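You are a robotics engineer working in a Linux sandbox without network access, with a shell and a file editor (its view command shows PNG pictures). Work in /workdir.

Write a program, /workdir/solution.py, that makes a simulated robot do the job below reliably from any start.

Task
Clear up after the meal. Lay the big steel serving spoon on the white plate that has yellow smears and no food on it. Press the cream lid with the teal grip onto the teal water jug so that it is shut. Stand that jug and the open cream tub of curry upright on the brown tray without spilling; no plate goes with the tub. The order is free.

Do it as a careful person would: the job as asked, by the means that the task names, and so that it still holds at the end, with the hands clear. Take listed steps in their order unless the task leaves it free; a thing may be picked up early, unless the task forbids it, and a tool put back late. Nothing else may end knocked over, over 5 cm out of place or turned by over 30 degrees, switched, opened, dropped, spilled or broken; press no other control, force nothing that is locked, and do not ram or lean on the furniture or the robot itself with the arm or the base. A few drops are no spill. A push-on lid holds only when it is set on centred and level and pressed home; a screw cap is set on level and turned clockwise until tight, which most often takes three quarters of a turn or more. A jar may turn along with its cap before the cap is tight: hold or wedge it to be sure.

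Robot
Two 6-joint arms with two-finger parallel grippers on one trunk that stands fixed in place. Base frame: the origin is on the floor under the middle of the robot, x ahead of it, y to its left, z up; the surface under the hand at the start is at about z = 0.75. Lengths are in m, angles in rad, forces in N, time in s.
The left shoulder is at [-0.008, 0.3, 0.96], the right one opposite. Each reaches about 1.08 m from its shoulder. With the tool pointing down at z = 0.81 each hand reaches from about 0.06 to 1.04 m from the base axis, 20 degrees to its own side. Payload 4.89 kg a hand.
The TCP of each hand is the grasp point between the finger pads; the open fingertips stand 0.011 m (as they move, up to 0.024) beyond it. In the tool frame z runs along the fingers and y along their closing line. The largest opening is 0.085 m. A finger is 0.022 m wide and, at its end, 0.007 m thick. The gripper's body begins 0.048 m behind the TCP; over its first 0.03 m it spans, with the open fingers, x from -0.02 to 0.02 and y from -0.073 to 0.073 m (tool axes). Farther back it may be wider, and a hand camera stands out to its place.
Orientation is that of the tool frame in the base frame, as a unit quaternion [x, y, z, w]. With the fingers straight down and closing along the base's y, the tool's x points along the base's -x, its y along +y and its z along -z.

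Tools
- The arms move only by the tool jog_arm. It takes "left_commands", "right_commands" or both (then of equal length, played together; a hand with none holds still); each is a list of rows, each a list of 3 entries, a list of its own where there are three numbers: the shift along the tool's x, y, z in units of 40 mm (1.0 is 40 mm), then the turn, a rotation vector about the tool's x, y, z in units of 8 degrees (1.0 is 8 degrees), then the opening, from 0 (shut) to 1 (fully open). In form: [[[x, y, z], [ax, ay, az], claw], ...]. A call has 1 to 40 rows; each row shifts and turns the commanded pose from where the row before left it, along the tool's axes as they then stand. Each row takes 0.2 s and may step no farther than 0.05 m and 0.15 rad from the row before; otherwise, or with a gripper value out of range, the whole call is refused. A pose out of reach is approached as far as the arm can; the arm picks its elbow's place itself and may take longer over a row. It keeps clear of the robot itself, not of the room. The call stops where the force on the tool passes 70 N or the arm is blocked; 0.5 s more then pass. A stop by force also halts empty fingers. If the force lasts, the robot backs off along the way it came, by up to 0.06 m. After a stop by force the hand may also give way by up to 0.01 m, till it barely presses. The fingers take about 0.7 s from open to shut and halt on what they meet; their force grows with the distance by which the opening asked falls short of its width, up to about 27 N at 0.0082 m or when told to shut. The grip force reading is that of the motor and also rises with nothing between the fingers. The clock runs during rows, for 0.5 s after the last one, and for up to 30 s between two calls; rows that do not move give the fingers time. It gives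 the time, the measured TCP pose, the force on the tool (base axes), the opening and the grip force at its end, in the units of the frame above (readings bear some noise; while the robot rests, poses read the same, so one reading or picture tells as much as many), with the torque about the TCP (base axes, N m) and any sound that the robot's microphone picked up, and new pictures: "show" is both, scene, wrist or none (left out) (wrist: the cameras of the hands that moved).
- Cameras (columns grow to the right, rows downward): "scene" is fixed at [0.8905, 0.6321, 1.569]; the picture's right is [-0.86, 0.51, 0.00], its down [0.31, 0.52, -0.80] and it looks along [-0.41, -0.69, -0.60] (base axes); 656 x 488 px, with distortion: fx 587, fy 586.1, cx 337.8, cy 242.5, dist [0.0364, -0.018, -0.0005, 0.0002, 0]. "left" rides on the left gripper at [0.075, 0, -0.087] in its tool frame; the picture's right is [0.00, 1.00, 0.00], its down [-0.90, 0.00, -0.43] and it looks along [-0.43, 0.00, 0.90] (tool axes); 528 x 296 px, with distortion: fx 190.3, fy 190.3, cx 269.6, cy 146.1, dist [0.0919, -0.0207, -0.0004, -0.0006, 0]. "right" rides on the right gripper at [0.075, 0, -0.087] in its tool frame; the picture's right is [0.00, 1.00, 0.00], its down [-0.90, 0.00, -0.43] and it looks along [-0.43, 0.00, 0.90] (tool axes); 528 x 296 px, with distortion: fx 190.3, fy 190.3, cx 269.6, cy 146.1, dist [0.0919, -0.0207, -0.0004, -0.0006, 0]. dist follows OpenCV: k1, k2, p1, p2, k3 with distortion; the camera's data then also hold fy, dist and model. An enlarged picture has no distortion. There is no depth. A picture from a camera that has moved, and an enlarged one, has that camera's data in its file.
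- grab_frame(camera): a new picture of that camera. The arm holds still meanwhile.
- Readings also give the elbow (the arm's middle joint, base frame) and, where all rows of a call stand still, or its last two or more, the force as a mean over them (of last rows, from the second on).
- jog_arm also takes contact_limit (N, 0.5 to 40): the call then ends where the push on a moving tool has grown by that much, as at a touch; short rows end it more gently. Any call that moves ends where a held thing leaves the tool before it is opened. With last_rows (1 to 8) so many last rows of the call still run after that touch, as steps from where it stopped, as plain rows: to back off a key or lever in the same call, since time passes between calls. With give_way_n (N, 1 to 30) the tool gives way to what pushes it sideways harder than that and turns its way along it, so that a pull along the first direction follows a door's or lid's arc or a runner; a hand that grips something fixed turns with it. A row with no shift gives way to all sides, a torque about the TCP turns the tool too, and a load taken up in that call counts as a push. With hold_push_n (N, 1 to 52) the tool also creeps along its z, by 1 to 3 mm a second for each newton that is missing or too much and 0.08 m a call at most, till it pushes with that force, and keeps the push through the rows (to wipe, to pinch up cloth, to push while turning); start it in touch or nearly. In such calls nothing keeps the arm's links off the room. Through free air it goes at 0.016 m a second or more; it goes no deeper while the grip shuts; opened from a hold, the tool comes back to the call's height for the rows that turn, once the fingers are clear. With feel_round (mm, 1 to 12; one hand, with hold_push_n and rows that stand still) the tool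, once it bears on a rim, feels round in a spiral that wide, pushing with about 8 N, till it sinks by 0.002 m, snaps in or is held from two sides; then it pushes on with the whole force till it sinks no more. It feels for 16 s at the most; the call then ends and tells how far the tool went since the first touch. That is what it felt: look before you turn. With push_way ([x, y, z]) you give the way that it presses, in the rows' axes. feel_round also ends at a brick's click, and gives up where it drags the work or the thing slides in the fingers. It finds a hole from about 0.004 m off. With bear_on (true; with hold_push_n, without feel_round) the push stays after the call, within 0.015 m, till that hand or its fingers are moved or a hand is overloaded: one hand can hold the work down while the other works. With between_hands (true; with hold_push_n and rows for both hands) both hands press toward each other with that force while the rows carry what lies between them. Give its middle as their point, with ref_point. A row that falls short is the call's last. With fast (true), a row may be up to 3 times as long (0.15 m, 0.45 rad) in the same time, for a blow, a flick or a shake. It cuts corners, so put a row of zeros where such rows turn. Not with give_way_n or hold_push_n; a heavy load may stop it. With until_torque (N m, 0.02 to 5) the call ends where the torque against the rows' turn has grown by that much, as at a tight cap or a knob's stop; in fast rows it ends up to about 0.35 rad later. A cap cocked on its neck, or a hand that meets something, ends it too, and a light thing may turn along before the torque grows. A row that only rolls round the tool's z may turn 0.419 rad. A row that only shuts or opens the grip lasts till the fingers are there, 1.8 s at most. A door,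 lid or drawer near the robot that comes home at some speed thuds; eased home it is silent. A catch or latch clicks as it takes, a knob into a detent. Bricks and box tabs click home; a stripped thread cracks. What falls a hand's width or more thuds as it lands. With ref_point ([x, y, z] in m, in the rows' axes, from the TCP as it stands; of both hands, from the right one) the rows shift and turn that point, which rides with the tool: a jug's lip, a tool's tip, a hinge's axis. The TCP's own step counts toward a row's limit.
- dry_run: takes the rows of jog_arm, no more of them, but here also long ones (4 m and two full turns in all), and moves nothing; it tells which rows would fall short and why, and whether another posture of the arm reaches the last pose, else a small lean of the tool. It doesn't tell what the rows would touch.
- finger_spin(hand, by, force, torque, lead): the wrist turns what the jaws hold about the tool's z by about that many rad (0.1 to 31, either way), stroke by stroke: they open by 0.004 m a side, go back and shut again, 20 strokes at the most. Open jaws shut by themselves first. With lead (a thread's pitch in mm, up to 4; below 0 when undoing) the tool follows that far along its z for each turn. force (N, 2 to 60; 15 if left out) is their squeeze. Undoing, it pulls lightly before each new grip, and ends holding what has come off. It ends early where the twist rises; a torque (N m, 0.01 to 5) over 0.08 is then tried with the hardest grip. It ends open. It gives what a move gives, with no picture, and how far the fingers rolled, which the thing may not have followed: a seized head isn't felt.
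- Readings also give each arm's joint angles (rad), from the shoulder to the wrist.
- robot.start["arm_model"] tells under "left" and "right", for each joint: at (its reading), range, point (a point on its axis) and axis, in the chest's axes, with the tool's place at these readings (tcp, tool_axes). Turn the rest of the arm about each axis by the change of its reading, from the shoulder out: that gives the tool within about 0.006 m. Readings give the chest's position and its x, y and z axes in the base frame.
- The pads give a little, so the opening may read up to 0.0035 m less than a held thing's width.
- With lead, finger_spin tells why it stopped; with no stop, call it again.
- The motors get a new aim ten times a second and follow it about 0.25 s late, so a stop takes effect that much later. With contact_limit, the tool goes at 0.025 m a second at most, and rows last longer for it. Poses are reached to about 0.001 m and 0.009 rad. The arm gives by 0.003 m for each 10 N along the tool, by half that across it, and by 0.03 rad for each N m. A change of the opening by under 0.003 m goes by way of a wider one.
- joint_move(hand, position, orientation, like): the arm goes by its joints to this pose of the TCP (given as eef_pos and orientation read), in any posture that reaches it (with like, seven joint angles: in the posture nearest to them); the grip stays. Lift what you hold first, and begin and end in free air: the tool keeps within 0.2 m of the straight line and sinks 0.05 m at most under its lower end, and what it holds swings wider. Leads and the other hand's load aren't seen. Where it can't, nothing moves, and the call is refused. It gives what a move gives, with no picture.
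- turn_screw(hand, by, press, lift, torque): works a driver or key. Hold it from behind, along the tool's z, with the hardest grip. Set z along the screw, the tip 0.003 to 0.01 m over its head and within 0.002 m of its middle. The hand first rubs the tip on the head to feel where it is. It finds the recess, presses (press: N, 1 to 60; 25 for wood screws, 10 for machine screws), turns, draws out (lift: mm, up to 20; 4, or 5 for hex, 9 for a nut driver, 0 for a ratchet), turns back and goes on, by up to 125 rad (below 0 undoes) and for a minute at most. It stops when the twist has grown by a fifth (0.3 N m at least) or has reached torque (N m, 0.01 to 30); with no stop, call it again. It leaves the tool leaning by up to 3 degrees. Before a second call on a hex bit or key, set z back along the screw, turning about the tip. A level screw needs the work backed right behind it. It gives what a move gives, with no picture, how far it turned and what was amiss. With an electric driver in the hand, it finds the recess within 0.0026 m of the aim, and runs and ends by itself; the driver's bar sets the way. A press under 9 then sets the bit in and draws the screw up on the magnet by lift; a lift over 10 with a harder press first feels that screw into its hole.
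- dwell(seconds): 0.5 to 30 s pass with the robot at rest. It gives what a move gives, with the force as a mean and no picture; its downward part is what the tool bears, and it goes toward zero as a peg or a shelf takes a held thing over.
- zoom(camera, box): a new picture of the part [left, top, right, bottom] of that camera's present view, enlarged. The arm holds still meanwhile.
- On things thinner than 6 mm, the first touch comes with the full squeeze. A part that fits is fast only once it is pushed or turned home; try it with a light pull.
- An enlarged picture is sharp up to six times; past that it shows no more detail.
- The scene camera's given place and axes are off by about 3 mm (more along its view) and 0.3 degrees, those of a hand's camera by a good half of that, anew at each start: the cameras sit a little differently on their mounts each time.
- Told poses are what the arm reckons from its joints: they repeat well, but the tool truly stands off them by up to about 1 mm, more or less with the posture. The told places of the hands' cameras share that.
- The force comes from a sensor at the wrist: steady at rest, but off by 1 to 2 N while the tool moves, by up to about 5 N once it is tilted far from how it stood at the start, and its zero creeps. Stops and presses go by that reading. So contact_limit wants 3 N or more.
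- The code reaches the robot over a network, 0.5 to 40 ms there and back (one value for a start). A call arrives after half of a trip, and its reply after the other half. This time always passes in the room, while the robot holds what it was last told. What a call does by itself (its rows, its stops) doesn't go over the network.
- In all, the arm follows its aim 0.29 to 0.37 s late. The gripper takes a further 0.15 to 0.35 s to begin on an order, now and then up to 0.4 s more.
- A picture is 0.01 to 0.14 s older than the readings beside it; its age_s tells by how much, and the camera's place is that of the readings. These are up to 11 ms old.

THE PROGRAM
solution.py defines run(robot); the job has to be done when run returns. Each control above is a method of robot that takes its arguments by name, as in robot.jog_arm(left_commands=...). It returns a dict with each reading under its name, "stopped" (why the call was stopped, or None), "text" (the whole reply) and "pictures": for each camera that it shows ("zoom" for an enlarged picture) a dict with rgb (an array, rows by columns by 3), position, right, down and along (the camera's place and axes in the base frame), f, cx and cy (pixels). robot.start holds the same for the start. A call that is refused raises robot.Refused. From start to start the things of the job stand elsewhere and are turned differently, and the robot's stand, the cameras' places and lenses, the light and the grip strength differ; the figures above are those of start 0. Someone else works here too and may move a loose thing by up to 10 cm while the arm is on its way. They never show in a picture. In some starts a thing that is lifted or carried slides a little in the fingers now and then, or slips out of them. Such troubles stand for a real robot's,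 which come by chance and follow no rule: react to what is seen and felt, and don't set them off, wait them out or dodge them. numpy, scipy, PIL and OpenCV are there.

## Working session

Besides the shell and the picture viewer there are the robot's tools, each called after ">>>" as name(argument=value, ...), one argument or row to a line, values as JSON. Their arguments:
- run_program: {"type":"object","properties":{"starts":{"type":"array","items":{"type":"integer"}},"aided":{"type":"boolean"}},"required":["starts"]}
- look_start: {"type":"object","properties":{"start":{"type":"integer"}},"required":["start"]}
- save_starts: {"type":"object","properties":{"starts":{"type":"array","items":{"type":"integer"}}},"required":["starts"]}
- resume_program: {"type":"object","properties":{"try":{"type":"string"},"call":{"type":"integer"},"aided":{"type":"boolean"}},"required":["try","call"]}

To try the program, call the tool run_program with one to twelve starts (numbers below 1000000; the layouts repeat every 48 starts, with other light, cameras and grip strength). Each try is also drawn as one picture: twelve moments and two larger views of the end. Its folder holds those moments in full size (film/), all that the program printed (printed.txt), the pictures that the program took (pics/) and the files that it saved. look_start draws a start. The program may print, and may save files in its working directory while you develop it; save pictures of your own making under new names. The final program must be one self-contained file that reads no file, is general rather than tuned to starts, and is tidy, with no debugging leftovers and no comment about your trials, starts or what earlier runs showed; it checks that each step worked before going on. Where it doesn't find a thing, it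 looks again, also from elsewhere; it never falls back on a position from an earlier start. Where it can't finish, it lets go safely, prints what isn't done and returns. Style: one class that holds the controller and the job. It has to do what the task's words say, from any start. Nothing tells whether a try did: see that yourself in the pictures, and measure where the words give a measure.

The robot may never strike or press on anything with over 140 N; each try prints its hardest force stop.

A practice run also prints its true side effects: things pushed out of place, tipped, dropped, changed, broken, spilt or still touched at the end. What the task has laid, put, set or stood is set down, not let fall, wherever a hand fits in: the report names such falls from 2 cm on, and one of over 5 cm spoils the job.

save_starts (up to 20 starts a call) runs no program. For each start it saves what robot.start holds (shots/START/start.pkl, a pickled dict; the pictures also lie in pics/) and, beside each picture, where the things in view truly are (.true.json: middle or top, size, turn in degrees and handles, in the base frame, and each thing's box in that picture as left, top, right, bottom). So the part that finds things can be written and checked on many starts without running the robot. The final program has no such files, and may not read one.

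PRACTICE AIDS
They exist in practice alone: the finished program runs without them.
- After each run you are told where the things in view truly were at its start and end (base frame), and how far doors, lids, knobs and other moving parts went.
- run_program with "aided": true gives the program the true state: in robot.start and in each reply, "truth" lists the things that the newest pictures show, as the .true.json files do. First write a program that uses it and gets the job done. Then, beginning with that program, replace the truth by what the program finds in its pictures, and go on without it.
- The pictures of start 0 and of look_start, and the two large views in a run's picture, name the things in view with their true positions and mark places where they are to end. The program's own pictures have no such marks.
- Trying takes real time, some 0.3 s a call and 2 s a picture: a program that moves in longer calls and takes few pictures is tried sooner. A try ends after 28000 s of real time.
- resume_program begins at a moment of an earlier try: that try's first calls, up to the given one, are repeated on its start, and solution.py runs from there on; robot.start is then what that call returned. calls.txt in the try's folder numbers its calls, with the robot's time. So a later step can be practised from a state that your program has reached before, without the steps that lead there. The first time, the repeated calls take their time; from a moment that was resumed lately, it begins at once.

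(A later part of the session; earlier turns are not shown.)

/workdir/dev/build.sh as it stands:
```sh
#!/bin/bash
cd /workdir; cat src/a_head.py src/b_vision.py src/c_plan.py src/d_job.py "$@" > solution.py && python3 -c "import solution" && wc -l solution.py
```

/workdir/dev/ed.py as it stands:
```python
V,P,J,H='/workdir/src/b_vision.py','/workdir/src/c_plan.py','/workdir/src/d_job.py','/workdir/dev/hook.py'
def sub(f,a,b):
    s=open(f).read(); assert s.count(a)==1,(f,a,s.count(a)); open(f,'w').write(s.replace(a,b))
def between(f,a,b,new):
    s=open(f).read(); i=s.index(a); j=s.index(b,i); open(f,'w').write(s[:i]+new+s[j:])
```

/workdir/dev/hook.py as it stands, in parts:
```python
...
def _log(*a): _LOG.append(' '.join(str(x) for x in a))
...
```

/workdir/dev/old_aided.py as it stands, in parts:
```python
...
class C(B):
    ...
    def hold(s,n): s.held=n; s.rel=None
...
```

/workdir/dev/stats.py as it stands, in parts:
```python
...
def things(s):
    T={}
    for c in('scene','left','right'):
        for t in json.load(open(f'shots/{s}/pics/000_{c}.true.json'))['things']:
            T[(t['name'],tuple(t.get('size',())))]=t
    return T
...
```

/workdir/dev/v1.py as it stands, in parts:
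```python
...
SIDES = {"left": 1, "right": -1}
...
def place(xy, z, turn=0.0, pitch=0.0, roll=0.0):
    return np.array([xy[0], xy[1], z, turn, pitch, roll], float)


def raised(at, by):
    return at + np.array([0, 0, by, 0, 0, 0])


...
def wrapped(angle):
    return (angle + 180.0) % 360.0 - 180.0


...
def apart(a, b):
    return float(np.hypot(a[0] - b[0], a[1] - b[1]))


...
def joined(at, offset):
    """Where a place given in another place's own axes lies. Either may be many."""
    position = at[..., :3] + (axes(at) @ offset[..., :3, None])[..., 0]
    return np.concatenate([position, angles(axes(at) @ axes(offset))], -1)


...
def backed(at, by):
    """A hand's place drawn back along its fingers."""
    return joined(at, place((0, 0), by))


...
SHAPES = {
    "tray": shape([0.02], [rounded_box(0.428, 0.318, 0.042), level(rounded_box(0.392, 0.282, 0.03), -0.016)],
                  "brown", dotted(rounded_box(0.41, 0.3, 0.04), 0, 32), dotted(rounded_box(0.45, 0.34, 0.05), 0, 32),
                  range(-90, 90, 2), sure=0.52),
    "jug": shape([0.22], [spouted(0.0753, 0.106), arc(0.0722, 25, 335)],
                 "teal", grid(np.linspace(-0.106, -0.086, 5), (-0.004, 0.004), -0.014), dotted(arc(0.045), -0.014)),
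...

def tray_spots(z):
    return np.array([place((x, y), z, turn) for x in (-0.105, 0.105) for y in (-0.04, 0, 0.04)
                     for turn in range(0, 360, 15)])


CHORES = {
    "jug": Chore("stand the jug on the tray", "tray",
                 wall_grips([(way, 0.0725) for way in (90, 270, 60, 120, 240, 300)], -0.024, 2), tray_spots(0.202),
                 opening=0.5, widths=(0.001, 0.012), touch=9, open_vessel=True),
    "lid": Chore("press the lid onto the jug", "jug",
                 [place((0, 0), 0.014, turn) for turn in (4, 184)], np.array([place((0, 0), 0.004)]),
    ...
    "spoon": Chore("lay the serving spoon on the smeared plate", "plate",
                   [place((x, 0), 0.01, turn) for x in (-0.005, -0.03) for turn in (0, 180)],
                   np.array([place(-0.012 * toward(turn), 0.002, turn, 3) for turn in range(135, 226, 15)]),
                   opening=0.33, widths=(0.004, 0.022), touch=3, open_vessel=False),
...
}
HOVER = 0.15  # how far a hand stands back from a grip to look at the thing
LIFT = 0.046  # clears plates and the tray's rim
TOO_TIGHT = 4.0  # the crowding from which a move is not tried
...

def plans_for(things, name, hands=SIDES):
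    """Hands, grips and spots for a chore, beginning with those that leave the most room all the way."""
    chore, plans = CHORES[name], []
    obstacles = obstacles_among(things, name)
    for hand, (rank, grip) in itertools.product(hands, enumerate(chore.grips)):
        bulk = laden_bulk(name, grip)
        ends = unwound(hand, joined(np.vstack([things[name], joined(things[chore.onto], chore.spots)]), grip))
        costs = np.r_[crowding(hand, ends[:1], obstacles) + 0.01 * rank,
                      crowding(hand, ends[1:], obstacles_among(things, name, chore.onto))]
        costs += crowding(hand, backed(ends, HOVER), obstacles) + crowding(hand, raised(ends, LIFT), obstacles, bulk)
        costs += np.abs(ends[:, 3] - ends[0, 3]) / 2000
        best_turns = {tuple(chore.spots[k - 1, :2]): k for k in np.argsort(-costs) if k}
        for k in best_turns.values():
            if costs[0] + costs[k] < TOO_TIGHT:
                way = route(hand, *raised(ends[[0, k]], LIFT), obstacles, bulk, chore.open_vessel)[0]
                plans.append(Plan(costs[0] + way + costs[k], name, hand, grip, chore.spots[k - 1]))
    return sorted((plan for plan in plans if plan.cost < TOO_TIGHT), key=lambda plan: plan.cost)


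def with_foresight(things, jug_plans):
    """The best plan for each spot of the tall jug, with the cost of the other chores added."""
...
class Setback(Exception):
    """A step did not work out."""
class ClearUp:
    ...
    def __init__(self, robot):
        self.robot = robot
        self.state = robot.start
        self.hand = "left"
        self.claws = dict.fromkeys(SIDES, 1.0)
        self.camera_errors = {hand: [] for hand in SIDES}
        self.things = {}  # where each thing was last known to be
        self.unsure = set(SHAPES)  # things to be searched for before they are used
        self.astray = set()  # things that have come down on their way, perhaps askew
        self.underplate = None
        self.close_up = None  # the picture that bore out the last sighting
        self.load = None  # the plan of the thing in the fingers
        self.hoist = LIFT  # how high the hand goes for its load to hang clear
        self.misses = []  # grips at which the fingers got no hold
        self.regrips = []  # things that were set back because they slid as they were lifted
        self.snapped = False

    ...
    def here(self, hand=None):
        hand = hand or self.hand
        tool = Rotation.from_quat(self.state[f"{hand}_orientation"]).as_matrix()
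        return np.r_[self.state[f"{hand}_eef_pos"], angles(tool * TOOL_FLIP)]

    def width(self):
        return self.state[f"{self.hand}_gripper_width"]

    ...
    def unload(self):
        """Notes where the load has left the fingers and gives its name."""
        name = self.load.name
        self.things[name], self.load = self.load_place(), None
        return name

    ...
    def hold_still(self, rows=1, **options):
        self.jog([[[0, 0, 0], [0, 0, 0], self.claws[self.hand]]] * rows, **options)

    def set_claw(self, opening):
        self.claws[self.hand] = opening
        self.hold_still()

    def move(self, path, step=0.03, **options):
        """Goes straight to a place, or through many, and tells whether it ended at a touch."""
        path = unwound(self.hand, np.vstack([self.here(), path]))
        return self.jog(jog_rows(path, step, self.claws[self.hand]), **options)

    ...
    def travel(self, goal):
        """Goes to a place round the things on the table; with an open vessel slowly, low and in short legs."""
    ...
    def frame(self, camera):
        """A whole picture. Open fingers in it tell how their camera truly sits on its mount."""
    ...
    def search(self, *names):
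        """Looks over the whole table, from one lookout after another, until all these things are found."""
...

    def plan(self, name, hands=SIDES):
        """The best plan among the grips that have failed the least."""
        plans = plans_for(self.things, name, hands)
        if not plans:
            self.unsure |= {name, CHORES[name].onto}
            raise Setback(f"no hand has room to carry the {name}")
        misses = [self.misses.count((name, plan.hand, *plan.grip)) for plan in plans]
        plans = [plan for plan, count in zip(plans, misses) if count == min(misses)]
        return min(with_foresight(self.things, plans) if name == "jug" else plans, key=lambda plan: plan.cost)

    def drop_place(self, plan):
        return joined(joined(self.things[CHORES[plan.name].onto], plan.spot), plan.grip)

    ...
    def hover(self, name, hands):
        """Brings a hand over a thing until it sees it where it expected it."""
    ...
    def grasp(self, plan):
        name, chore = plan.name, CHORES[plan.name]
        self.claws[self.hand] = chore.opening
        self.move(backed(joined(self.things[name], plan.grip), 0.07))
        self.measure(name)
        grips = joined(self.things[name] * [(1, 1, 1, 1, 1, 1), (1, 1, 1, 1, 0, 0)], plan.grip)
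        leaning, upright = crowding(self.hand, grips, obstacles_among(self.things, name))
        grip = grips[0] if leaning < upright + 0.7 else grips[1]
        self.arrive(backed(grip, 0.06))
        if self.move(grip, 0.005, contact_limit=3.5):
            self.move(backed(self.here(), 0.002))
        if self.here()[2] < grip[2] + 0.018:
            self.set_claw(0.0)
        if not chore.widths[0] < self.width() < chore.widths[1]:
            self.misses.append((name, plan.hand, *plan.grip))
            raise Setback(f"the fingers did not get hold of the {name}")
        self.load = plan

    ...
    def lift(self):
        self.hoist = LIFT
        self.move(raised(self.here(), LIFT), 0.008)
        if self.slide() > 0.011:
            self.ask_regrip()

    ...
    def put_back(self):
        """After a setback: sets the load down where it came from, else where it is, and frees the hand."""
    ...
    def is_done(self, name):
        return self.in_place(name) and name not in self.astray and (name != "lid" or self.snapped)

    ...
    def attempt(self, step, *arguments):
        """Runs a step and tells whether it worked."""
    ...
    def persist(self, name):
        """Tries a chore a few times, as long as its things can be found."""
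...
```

View /workdir/view/m3.png

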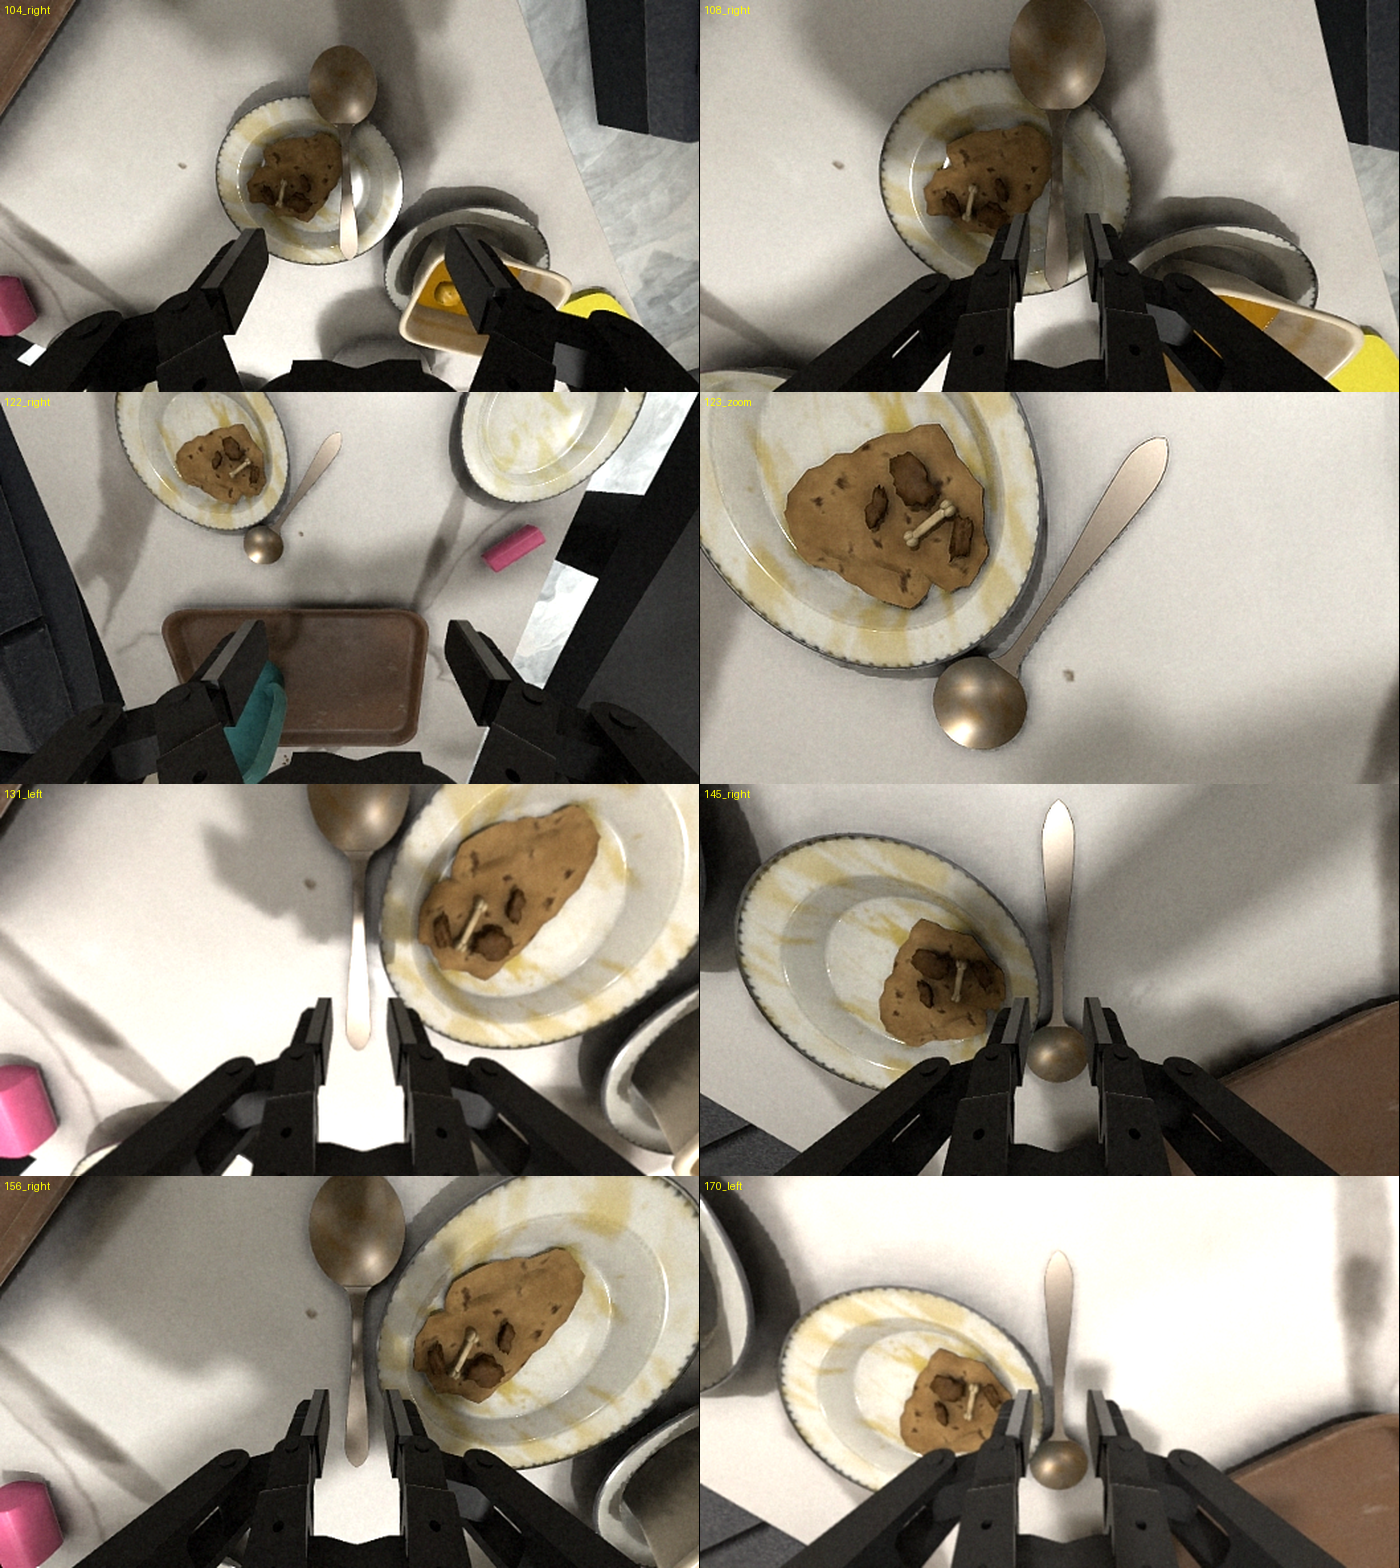

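```bash
cd /workdir && f=$(ls runs/020*/log.txt | head -1); awk '/^DO spoon/{p=1} /^DO tub/{p=0} p' $f | cut -c1-220 | head -30
cat > dev/sp1.py <<'E'

def _main(j):
    j.hand='right'
    j.search('spoon','plate','tub','other jug','lid')
    for x in (-0.085,-0.065,-0.05,0.025):
        CHORES['spoon']=CHORES['spoon']._replace(grips=[place((x,0),0.01,t) for t in (0,180)])
        try:
            plan=j.hover('spoon',['right']); j.grasp(plan); j.lift()
            j.move(raised(j.here(),.03)); j.move(raised(j.here(),-.03)); j.hold_still(10)
            j.robot.grab_frame(camera='scene'); j.frame('right')
            print(x,j.width(),[t for k,t in _T.items() if k[0]=='serving spoon'],j.here(),j.state['right_moment'])
        except Setback as e: print(x,e)
        j.put_back()
E
dev/build.sh dev/hook.py dev/sp1.py
```

```text
DO spoon
PLAN spoon right 0.84 [ -0.005   0.      0.01  180.      0.      0.   ] [  0.008  -0.008   0.002 135.      3.      0.   ]
  t=147.6 r n=24  [0.7169, -0.1625, 0.9439] [-125.7, -0.3, -0.0] F [0.3, 0.2, -0.5] M [-0.04, 0.03, 0.0] w 0.0848 
  t=148.4 r n=1  [0.7179, -0.1605, 0.9433] [-125.2, 0.2, -0.0] F [-0.2, -0.3, -0.3] M [0.03, -0.02, 0.01] w 0.0848 
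    see spoon r=0.13 0.65T[0.8,0.1,-4.6,0.6,-1.1] 0.65T[0.6,-0.1,-3.3,0.7,-1.8] 0.59T[0.8,0.5,-12.7,0.5,-8.4] 
    see spoon zoom 0.79T[0.6,-0.3,-3.0,0.5,-2.2] 
GRASP
  t=151.2 r n=3  [0.7128, -0.1644, 0.8637] [-124.7, 2.4, 0.1] F [0.0, 0.1, 0.1] M [-0.02, -0.01, 0.02] w 0.0281 
    close spoon 0.64 [ 0.578 -0.282 -2.801] measure other 0 [-2.268  0.   ]
  t=152.4 r n=2  [0.7145, -0.1617, 0.8541] [-124.7, -0.2, -0.1] F [0.0, -0.8, 0.8] M [0.12, 0.0, 0.01] w 0.0281 
  t=155.4 r n=12 {'contact_limit': 3.5} [0.7147, -0.1617, 0.7943] [-124.2, -0.3, -0.0] F [-0.1, -0.5, 0.2] M [0.07, -0.01, 0.01] w 0.0281 
  t=156.7 r n=1  [0.7148, -0.1617, 0.7944] [-124.2, -0.3, -0.0] F [0.2, -0.8, 0.9] M [0.12, 0.01, 0.01] w 0.0112 
LIFT
  t=158.5 r n=6  [0.7146, -0.1618, 0.8404] [-124.2, -0.2, -0.1] F [-0.3, -0.9, -1.1] M [0.11, -0.03, 0.0] w 0.0112 
     held [-0.907  0.127  2.621  0.206] tilt 2
CARRY
  t=162.0 r n=14  [0.3096, -0.2284, 0.8323] [-43.6, -3.1, 0.3] F [-0.7, -0.3, 0.1] M [0.02, -0.11, 0.03] w 0.0112 
     held [ -0.34   -0.051   2.979 359.574] tilt 1
  t=162.8 r n=1  [0.3111, -0.2296, 0.8358] [-43.7, -3.1, 0.3] F [-0.1, -0.2, -1.2] M [0.02, -0.02, 0.01] w 0.0112 
HAS_MOVED plate
    see plate r=0.13 0.62T[0.4,1.9,2.0,0.0,0.0] 0.32F[0.31,-0.34] 0.30F[0.42,-0.34] 
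    see plate zoom 0.67T[-0.1,-0.1,-0.5,0.0,0.0] [0.337 0.006]
  -> has_moved False
LOWER
  t=167.2 r n=24 {'contact_limit': 3} [0.3108, -0.2288, 0.7908] [-43.3, -2.9, 0.1] F [0.4, -0.2, 0.8] M [0.03, -0.01, 0.05] w 0.0112 stopped in row 17 (right hand): the force on the tool change
     held [ -0.028  -0.577   3.45  359.324] tilt 1
  -> lower 0.0015520248712401763
RELEASE
  t=168.4 r n=1  [0.3107, -0.2288, 0.7908] [-43.2, -3.2, -0.3] F [-0.4, 0.3, 0.2] M [-0.01, -0.06, 0.02] w 0.0284 
  t=170.2 r n=6  [0.3046, -0.2236, 0.9409] [-43.2, -3.3, -0.3] F [0.3, 0.0, -0.8] M [0.0, 0.04, 0.0] w 0.0284 
1064 solution.py
```

>>> resume_program(
  try="024_start318273",
  call=98,
  aided=true,
)

```text
start 318273: the program ran to its end; ended at 219 s after 47 calls; force stops 0; side effects: none; picture: runs/025_start318273/film.png
truly, at the start (base frame, m): serving spoon middle [0.767, -0.107, 0.78], turned -125.0 degrees; curry plate middle [0.346, -0.167, 0.764], turned -50.0 degrees; water jug middle [0.51, -0.264, 0.859], turned 28.0 degrees; canteen tray middle [0.619, 0.264, 0.761], turned 4.0 degrees; food tub middle [0.799, -0.295, 0.788], turned -52.0 degrees; jug lid middle [0.601, -0.42, 0.997], turned 2.0 degrees; water jug middle [0.579, -0.421, 0.869], turned 2.0 degrees
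truly, at the end (base frame, m): serving spoon middle [0.635, -0.052, 0.753], turned -125.0 degrees; curry plate middle [0.346, -0.167, 0.764], turned -50.0 degrees; water jug middle [0.721, 0.272, 0.863], turned 36.0 degrees; canteen tray middle [0.619, 0.264, 0.761], turned 4.0 degrees; food tub middle [0.799, -0.295, 0.788], turned -52.0 degrees; chicken scrap middle [0.68, -0.082, 0.765], turned -117.0 degrees; chicken bone middle [0.694, -0.089, 0.766], turned -142.0 degrees; chicken scrap middle [0.701, -0.108, 0.767], turned -70.0 degrees; chicken scrap middle [0.721, -0.095, 0.765], turned -105.0 degrees; flatbread piece middle [0.714, -0.092, 0.758]; bread plate middle [0.725, -0.105, 0.764], turned -80.0 degrees; jug lid middle [0.741, 0.286, 0.974], turned 35.0 degrees; chicken piece middle [0.808, -0.278, 0.777], turned -50.0 degrees; potato piece middle [0.777, -0.297, 0.777], turned -128.0 degrees; underplate middle [0.802, -0.291, 0.764], turned -70.0 degrees; chicken piece middle [0.806, -0.316, 0.776], turned -28.0 degrees
-0.085 no hand has room to carry the spoon
-0.065 the fingers did not get hold of the spoon
-0.05 0.0183 [{'name': 'serving spoon', 'centre': [0.634, -0.052, 0.798], 'size': [0.208, 0.055, 0.011], 'yaw': -125.0, 'tilt': 3, 'foot_top_z': [0.788, 0.809]}] [ 0.604 -0.095  0.822 55.026  0.106 -0.203] [-0.06, 0.04, 0.02]
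0.025 the fingers did not get hold of the spoon
t 219.0
```

```bash
cd /workdir && cp dev/v1.py solution.py; cut -c1-230 runs/025_start318273/log.txt | sed -n 14,90p
```

```text
PUT_BACK
RELEASE
PLAN spoon right 2.73 [-0.065  0.     0.01   0.     0.     0.   ] [  0.008  -0.008   0.002 135.      3.      0.   ]
  t=167.9 r n=18  [0.5878, -0.1088, 0.9425] [54.5, 0.1, 0.1] F [0.1, 0.0, 0.3] M [0.0, 0.01, 0.04] w 0.0853 
    see spoon r=0.13 0.81T[-3.0,-1.5,4.8,-0.3,0.7] 0.79T[-4.3,-3.2,10.2,-0.4,2.7] 0.42F[0.75,-0.01] 
    see spoon zoom 0.77T[-5.5,-4.8,13.3,-0.2,3.4] 
GRASP
  t=170.9 r n=3  [0.5949, -0.1066, 0.8568] [54.9, 3.1, -0.1] F [-0.1, -0.1, 0.4] M [0.02, 0.01, 0.01] w 0.0285 
    close spoon 0.78 [-3.91  -2.672  8.365] measure other 0 [2.363 0.   ]
  t=172.1 r n=2  [0.5933, -0.108, 0.8386] [55.0, 0.4, -0.0] F [-0.5, -0.3, 0.2] M [0.06, -0.03, 0.02] w 0.0285 
  t=175.4 r n=13 {'contact_limit': 3.5} [0.5939, -0.107, 0.7794] [54.6, -0.1, -0.1] F [-0.4, 0.0, 0.5] M [-0.02, -0.04, 0.02] w 0.0285 
  t=176.6 r n=1  [0.5939, -0.107, 0.7794] [54.6, -0.1, -0.1] F [-0.2, -0.4, 0.6] M [0.03, -0.01, 0.02] w 0.0 
PUT_BACK
RELEASE
  t=178.1 r n=1  [0.5939, -0.107, 0.7794] [54.6, -0.1, -0.1] F [-0.3, -0.2, 0.7] M [0.0, -0.02, 0.01] w 0.0301 
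  t=179.9 r n=6  [0.5934, -0.1071, 0.9292] [54.6, -0.1, -0.1] F [-0.1, -0.4, -0.7] M [0.06, 0.0, 0.02] w 0.0301 
  t=181.6 r n=1  [0.5935, -0.107, 0.9291] [54.6, -0.1, -0.1] F [-0.1, -0.3, -0.4] M [0.06, 0.01, 0.02] w 0.0853 
PLAN spoon right 1.61 [-0.05  0.    0.01  0.    0.    0.  ] [  0.008  -0.008   0.002 135.      3.      0.   ]
  t=182.6 r n=1  [0.602, -0.0964, 0.9281] [54.6, -0.1, -0.1] F [0.0, -0.6, -0.3] M [0.09, 0.0, 0.0] w 0.0853 
    see spoon r=0.13 0.80T[-4.3,-3.8,11.1,0.0,3.0] 0.79T[-3.0,-1.9,6.8,-0.2,1.9] 0.75T[-6.8,-7.5,15.5,-0.1,2.6] 
    see spoon zoom 0.77T[-4.3,-4.0,12.8,-0.0,3.6] 
GRASP
  t=185.4 r n=3  [0.6051, -0.0932, 0.8558] [55.1, 3.6, -0.0] F [0.0, -0.4, 0.2] M [0.05, -0.01, 0.02] w 0.0276 
    close spoon 0.78 [-2.789 -1.804  6.584] measure other 0 [1.89 0.  ]
  t=186.6 r n=2  [0.6029, -0.0942, 0.8371] [54.6, 0.2, 0.2] F [0.6, -0.2, 0.7] M [0.03, 0.09, 0.03] w 0.0276 
  t=189.8 r n=13 {'contact_limit': 3.5} [0.6045, -0.0945, 0.7759] [55.0, 0.0, -0.3] F [-0.3, -0.1, 0.2] M [0.02, -0.03, 0.0] w 0.0276 
  t=191.1 r n=1  [0.6045, -0.0946, 0.7759] [55.0, 0.0, -0.3] F [0.0, -0.2, 0.2] M [0.03, 0.01, 0.0] w 0.0183 
LIFT
  t=192.9 r n=6  [0.6045, -0.0946, 0.8221] [55.0, 0.1, -0.2] F [0.1, -0.1, -0.9] M [-0.04, 0.07, -0.02] w 0.0183 
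     held [ 2.419 -0.517 -6.005 -0.026] tilt 3
  t=194.0 r n=2  [0.6044, -0.0947, 0.8518] [55.0, 0.1, -0.2] F [-0.1, 0.1, -1.2] M [-0.05, 0.03, 0.0] w 0.0183 
     held [ 2.56  -0.539 -6.705 -0.026] tilt 3
  t=195.1 r n=2  [0.6042, -0.0947, 0.8219] [55.0, 0.1, -0.2] F [-0.3, -0.1, -0.1] M [-0.03, -0.01, 0.02] w 0.0183 
     held [ 2.102  0.117 -6.803 -0.026] tilt 3
  t=197.7 r n=10  [0.6041, -0.0947, 0.822] [55.0, 0.1, -0.2] F [0.1, 0.1, 0.1] M [-0.06, 0.04, 0.02] w 0.0183 
PUT_BACK
LOWER
  t=201.9 r n=24 {'contact_limit': 3} [0.6048, -0.0947, 0.7761] [55.0, 0.1, -0.2] F [0.0, 0.1, 0.8] M [-0.07, 0.03, 0.01] w 0.0183 stopped in row 18 (right hand): the force on the tool change
     held [ 2.329 -0.214 -6.004 -0.026] tilt 3
  -> lower -0.00048350079767023324
RELEASE
  t=203.8 r n=1  [0.6048, -0.0948, 0.7761] [55.1, -0.3, 0.1] F [0.1, -0.4, -0.1] M [0.03, 0.05, 0.01] w 0.0285 
  t=205.7 r n=6  [0.6044, -0.0949, 0.9261] [55.0, -0.4, 0.0] F [0.3, -0.1, -0.4] M [0.01, 0.07, 0.0] w 0.0285 
  t=207.3 r n=1  [0.6044, -0.0949, 0.9256] [55.0, -0.4, 0.0] F [-0.2, 0.1, -0.6] M [-0.01, -0.01, 0.02] w 0.0853 
PLAN spoon right 0.13 [0.025 0.    0.01  0.    0.    0.   ] [  0.008  -0.008   0.002 135.      3.      0.   ]
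  t=208.5 r n=2  [0.6478, -0.0333, 0.9259] [55.0, 0.5, -0.4] F [-0.5, -0.1, -0.6] M [0.02, -0.08, 0.0] w 0.0853 
    see spoon r=0.13 0.76T[0.5,1.3,0.4,-0.1,1.3] 0.75T[0.6,1.4,0.7,-0.1,1.8] 0.67T[-3.8,-5.3,20.0,-1.1,4.8] 
    see spoon zoom 0.77T[0.2,0.6,-1.7,-0.4,-0.2] 
GRASP
  t=211.3 r n=3  [0.6495, -0.0308, 0.8384] [54.5, -0.4, 0.0] F [-0.4, 0.4, -0.2] M [-0.05, -0.04, 0.01] w 0.0276 
    close spoon 0.67 [ 0.503  1.342 -3.719] measure other 0 [-1.193  0.   ]
  t=212.5 r n=2  [0.6495, -0.03, 0.8256] [54.5, 0.1, -0.2] F [0.2, -0.1, 0.5] M [0.0, 0.05, 0.03] w 0.0276 
  t=214.6 r n=12 {'contact_limit': 3.5} [0.6497, -0.0302, 0.7996] [54.5, 0.0, -0.3] F [1.8, -0.9, 0.9] M [-0.06, 0.06, 0.01] w 0.0279 stopped in row 8 (right hand): the force on the tool changed
  t=215.4 r n=1  [0.6496, -0.03, 0.8011] [54.4, -0.2, 0.3] F [0.7, -0.5, 1.1] M [-0.07, 0.01, 0.01] w 0.0279 
PUT_BACK
RELEASE
  t=217.3 r n=6  [0.6502, -0.0301, 0.9513] [54.5, -0.2, 0.3] F [0.1, 0.0, -0.5] M [-0.01, 0.01, 0.0] w 0.0276 
  t=219.0 r n=1  [0.6502, -0.0301, 0.9514] [54.8, -0.1, 0.5] F [0.2, 0.5, -0.1] M [-0.07, 0.05, 0.01] w 0.0849 
```

```bash
cd /workdir && python3 - <<'E'
import glob,re
import numpy as np
for f in sorted(glob.glob('runs/0[012]*/log.txt')):
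    do=''; seq=[]; moved=[]; other={}
    for l in open(f).read().split('\n'):
        w=l.split()
        if w[:1]==['DO']: do=w[1]
        m=re.match(r'\s+held \[(.*)\] tilt (\d+)',l)
        if m:
            v=[float(x) for x in m[1].split()]
            if do=='spoon': seq.append((round(v[0]),round(v[2]),int(m[2])))
            else: other[do]=min(other.get(do,0),round(v[2]))
        if 'SETBACK' in l and 'slipped' in l: moved.append(l[12:18])
    if moved or any(v<-6 for v in other.values()) or any(abs(a)>6 or abs(b)>6 or t>6 for a,b,t in seq):
        print(f.split('/')[1],seq[:5],other,moved)
E
```

```text
007_start0 [(1, -1, 2), (-5, -1, 8), (-5, -2, 6)] {'tub': -3, 'jug': -2, 'lid': -5} []
008_start11 [(-1, 0, 2), (-1, -1, 5), (-1, -1, 6)] {'tub': -4, 'jug': -8, 'lid': -6} []
008_start13 [(1, -1, 3), (1, -1, 6), (1, 0, 4)] {'tub': -8, 'jug': -50, 'lid': -8} []
008_start14 [(0, -1, 2), (-12, -5, 12), (-10, -6, 7)] {'tub': -9, 'jug': -7, 'lid': -1} []
008_start15 [(0, -2, 2), (-1, -1, 5), (-1, -1, 5)] {'tub': -14, 'jug': -6, 'lid': -20} []
008_start2 [(0, -10, 9), (-4, -10, 7), (-5, -10, 6)] {'tub': -23, 'jug': -6, 'lid': -2} []
008_start5 [(-1, 4, 2), (-7, -48, 6), (1, -10, 6), (2, -10, 10), (2, -11, 7)] {'tub': -3, 'jug': -2, 'lid': -45} ['lid sl', 'spoon ']
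008_start6 [(0, -1, 2), (-1, -1, 6), (0, -1, 6)] {'tub': -8, 'jug': -8, 'lid': -2} []
008_start8 [(-2, -3, 3), (1, -3, 8), (1, -4, 6)] {'tub': -7, 'jug': -20, 'lid': -10} []
009_start10 [(-17, -14, 2), (-18, -15, 2), (-18, -15, 2), (-4, 0, 2), (-5, 0, 7)] {'jug': -2, 'lid': -1, 'tub': -2} []
009_start13 [(-1, -3, 2), (0, -3, 8), (0, -4, 8), (0, -3, 4)] {'jug': -2, 'lid': -26, 'tub': -73} ['tub sl']
009_start17 [(-1, -4, 2), (1, -5, 9), (1, -5, 9), (1, -4, 4)] {'jug': -2, 'lid': -1, 'tub': -3} []
009_start18 [(-1, -4, 2), (0, -4, 8), (-1, -4, 8), (-1, -3, 4)] {'jug': -2, 'lid': -6, 'tub': -13} []
009_start19 [(-14, -10, 1), (-14, -10, 1), (-14, -10, 1), (-1, -1, 3), (5, -5, 14)] {'jug': -3, 'lid': -7, 'tub': -7} []
009_start2 [(1, -5, 2), (1, -5, 9), (1, -5, 9), (2, -5, 3)] {'jug': -5, 'lid': -3, 'tub': -3} []
009_start5 [(-6, -13, 17), (-5, -12, 17), (-6, -10, 8), (-3, -8, 2), (-1, -8, 6)] {'jug': -1, 'lid': -11, 'tub': -9} []
009_start7 [(-1, -1, 3), (0, -2, 8), (0, -2, 5)] {'jug': -2, 'lid': -1, 'tub': -3} []
010_start0 [(-1, -3, 2), (1, -2, 7), (1, -2, 7), (0, -2, 4), (-1, -4, 2)] {'jug': -8, 'lid': -7} []
010_start12 [] {'': -48} []
010_start3 [(-1, 0, 3), (0, 0, 6), (0, 0, 6), (0, 0, 5), (1, -1, 1)] {'jug': -2, 'lid': -7} []
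010_start7 [] {'': -45} []
010_start9 [(0, -1, 1), (9, -53, 0)] {'jug': -1, 'lid': -1} []
011_start13 [(-1, 3, 2), (4, 1, 9), (4, 1, 6)] {'jug': -6, 'lid': -7, 'tub': -3} []
011_start49 [(-1, 2, 2), (0, 2, 5), (0, 3, 2)] {'jug': -1, 'lid': -10, 'tub': -5} []
011_start58 [(0, 2, 2), (1, 2, 5), (1, 2, 4)] {'jug': -21, 'lid': 0, 'tub': -17} []
012_start48 [(1, 4, 2), (3, 3, 5), (7, 1, 8), (8, 2, 0)] {'tub': -3} []
012_start51 [(1, 3, 2), (1, 3, 1), (1, 3, 1), (1, 3, 2)] {'jug': -9, 'lid': -46, 'tub': -7} []
012_start55 [(0, 3, 2), (0, 3, 2), (1, 3, 2), (1, 3, 1)] {'jug': -2, 'lid': -7, 'tub': -9} []
012_start61 [(1, -1, 2), (-5, -4, 8), (-4, -2, 1)] {'jug': -2, 'tub': -10, 'lid': -16} ['lid sl']
014_start102 [(-1, 3, 2), (15, -70, 3), (-3, -5, 3), (-3, -5, 0), (-3, -5, 1)] {'jug': -45, 'lid': -1, 'tub': -2} ['spoon ']
014_start104 [(-1, 4, 2), (4, 3, 3), (3, 4, 1)] {'jug': -1, 'lid': -277, 'tub': -52} ['lid sl', 'tub sl']
014_start109 [] {'jug': -100} []
014_start110 [(0, 4, 2), (0, 4, 1), (0, 5, 1)] {'jug': -1, 'lid': -214, 'tub': -46} ['lid sl', 'tub sl']
014_start111 [(1, 2, 3), (1, 2, 0), (0, 2, 1)] {'jug': -3, 'lid': -99, 'tub': -52} ['lid sl']
014_start114 [(-1, 2, 2), (8, -70, 3), (1, -6, 3), (0, -6, 1), (0, -5, 1)] {'jug': -50, 'lid': -2, 'tub': -9} ['jug sl', 'spoon ']
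014_start98 [(1, 4, 2), (1, 3, 1), (2, 4, 1)] {'jug': -1, 'lid': -269, 'tub': -39} ['lid sl', 'lid sl']
014_start99 [(-1, 3, 2), (-8, -49, 9), (0, -6, 9), (1, -6, 7), (1, -6, 3)] {'jug': -49, 'lid': -1, 'tub': -13} ['jug sl', 'spoon ']
016_start100 [(1, 3, 3), (6, 1, 4), (6, 2, 1)] {'jug': -94, 'lid': -21, 'tub': -68} ['jug sl', 'jug sl', 'tub sl']
016_start101 [(0, 3, 2), (3, 2, 3), (3, 3, 1)] {'jug': -97, 'lid': 0, 'tub': -94} ['jug sl', 'lid sl', 'tub sl']
016_start103 [(0, 3, 3), (0, 3, 0), (1, 3, 1)] {'jug': -103, 'lid': -30, 'tub': -106} ['jug sl', 'tub sl']
016_start104 [(-3, 4, 3), (9, 1, 8), (9, 2, 0)] {'jug': -93, 'lid': -13, 'tub': -99} ['jug sl', 'tub sl']
016_start109 [(-2, 4, 2), (-2, 4, 0), (-2, 5, 1)] {'jug': -78, 'lid': -1, 'tub': -101} ['jug sl', 'tub sl']
017_start101 [(-1, 3, 2), (0, 3, 2), (-3, -90, 5), (-2, -9, 9), (14, -153, 2)] {'jug': -102, 'lid': -379, 'tub': -85} ['jug sl', 'lid sl', 'spoon ', 'spoon ', 'tub sl']
017_start105 [(0, 3, 2), (0, 4, 1), (11, -198, 3), (-2, -9, 3), (-4, -11, 8)] {'jug': -91, 'lid': -345, 'tub': -100} ['jug sl', 'lid sl', 'spoon ', 'spoon ', 'tub sl']
017_start106 [(-1, 2, 2), (-1, 3, 1), (-8, -146, 3)] {'jug': -96, 'lid': -303, 'tub': -100} ['jug sl', 'lid sl', 'spoon ', 'tub sl']
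017_start109 [(-1, 3, 2), (0, 3, 2), (-12, -148, 3), (2, 1, 4), (1, 1, 7)] {'jug': -80, 'lid': -315, 'tub': -103} ['jug sl', 'lid sl', 'spoon ', 'tub sl']
019_start101 [(1, 3, 2), (1, 3, 1), (2, 4, 1)] {'jug': -9, 'lid': -3, 'tub': -12} []
019_start13 [(0, 3, 2), (7, -1, 8), (7, 1, 0)] {'jug': -73, 'lid': -9, 'tub': -14} []
019_start144 [(-13, -49, 3), (2, -8, 3), (0, -8, 5), (1, -7, 1)] {'jug': -2, 'lid': -259, 'tub': -3} ['lid sl', 'spoon ']
019_start145 [(1, 3, 2), (0, 3, 0), (1, 3, 1)] {'jug': -7, 'lid': -19, 'tub': -5} []
019_start146 [(5, 2, 2), (10, 2, 8), (9, 2, 0)] {'jug': -45, 'lid': -1, 'tub': -4} []
019_start148 [(1, 2, 2), (5, 1, 3), (4, 2, 0)] {'jug': -2, 'lid': -6, 'tub': -15} []
020_start151 [(-3, 3, 3), (7, 1, 6), (7, 3, 1)] {'jug': -36, 'lid': -18, 'tub': -10} []
020_start152 [(-1, 5, 2), (1, 5, 1), (1, 6, 1)] {'jug': -26, 'lid': 0, 'tub': -2} []
020_start154 [(1, 3, 2), (3, 1, 4), (4, 3, 1)] {'jug': -25, 'lid': -2, 'tub': -6} []
020_start157 [(-1, 5, 3), (0, 5, 2), (0, 7, 2)] {'jug': -28, 'lid': -1, 'tub': -4} []
025_start318273 [] {'': -7} []
```

```bash
cd /workdir && cp -r src dev/src_v1 && python3 - <<'E'
import sys; sys.path.insert(0,'dev')
from ed import *
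sub(P,'''def tray_spots(z):''','''def handle_grips(*xs):
    return [place((x, 0), 0.01, turn) for x in xs for turn in (0, 180)]


def tray_spots(z):''')
sub(P,'''                   [place((x, 0), 0.01, turn) for x in (-0.005, -0.03) for turn in (0, 180)],
''','''                   handle_grips(-0.005, -0.03),
''')
sub(P,'''HOVER = 0.15''','''SPARE_GRIPS = {"spoon": handle_grips(-0.055, 0.026, -0.08)}  # off its balance, for when it lies against a rim
HOVER = 0.15''')
sub(P,'def plans_for(things, name, hands=SIDES):','def plans_for(things, name, hands=SIDES, spare_grips=()):')
sub(P,'enumerate(chore.grips)):','enumerate([*chore.grips, *spare_grips])):')
sub(J,'''self.misses = []  # grips at which the fingers got no hold''','''self.misses = {name: [] for name in CHORES}  # hand places at which the fingers got no hold''')
between(J,'    def plan(self','    def drop_place','''    def doubt(self, plan):
        """A cost that grows as a grip comes near to places where the fingers got no hold."""
        grip = joined(self.things[plan.name], plan.grip)
        return sum(max(0.0, 1 - apart(grip, miss) / 0.05) * (2 * TOO_TIGHT - abs(wrapped(grip[3] - miss[3])) / 180)
                   for miss in self.misses[plan.name])

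    def plan(self, name, hands=SIDES):
        plans = plans_for(self.things, name, hands, SPARE_GRIPS.get(name, ()) if self.misses[name] else ())
        if not plans:
            self.unsure |= {name, CHORES[name].onto}
            raise Setback(f"no hand has room to carry the {name}")
        plans = sorted((plan._replace(cost=plan.cost + self.doubt(plan)) for plan in plans), key=lambda plan: plan.cost)
        return min(with_foresight(self.things, plans) if name == "jug" else plans, key=lambda plan: plan.cost)

''')
sub(J,'''        if self.move(grip, 0.005, contact_limit=3.5):''','''        beyond = 0.01 * (name == "spoon" and name in self.astray)  # a fallen spoon lies flat, so its ground is felt for
        if self.move(backed(grip, -beyond), 0.005, contact_limit=3.5):''')
sub(J,'''self.misses.append((name, plan.hand, *plan.grip))''','''self.misses[name].append(grip)''')
E
cat > dev/sp2.py <<'E'

def _main(j):
    rng=np.random.default_rng(int(j.robot.start['pictures']['scene']['f']*1000))
    j.attempt(j.search,*SHAPES); j.persist('jug'); j.persist('lid')
    a=j.things['spoon'].copy(); b=joined(j.things['plate'],CHORES['spoon'].spots[0]); b[2]=a[2]; a[4:]=b[4:]=0
    b[3]=a[3]+wrapped(b[3]-a[3])
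    for cycle in range(5):
        try:
            plan=j.hover('spoon',SIDES); j.grasp(plan); j.lift()
            s=rng.uniform(.15,.36) if cycle%2==0 else rng.uniform(.62,.88)
            p=a+(b-a)*s+np.r_[0,rng.uniform(0,.06),0,rng.uniform(-20,10),0,0]
            j.travel(raised(joined(p,plan.grip),LIFT))
        except Setback as e:
            print('harness',e); j.attempt(j.put_back); continue
        j.set_claw(.2) if j.unload() else 0
        j.astray.add('spoon'); j.misses['spoon']=[]
        j.put_back(); j.robot.grab_frame(camera='scene')
        t=[t for k,t in _T.items() if k[0]=='serving spoon'][0]
        _log('CYCLE',cycle)
        print('cycle',cycle,round(s,2),t['centre'],t['yaw'],t.get('tilt'),'t',j.state['time'])
        j.persist('spoon')
        if not j.is_done('spoon'): print('FAILED'); break
E
dev/build.sh dev/hook.py dev/sp2.py
```

```text
1083 solution.py
```

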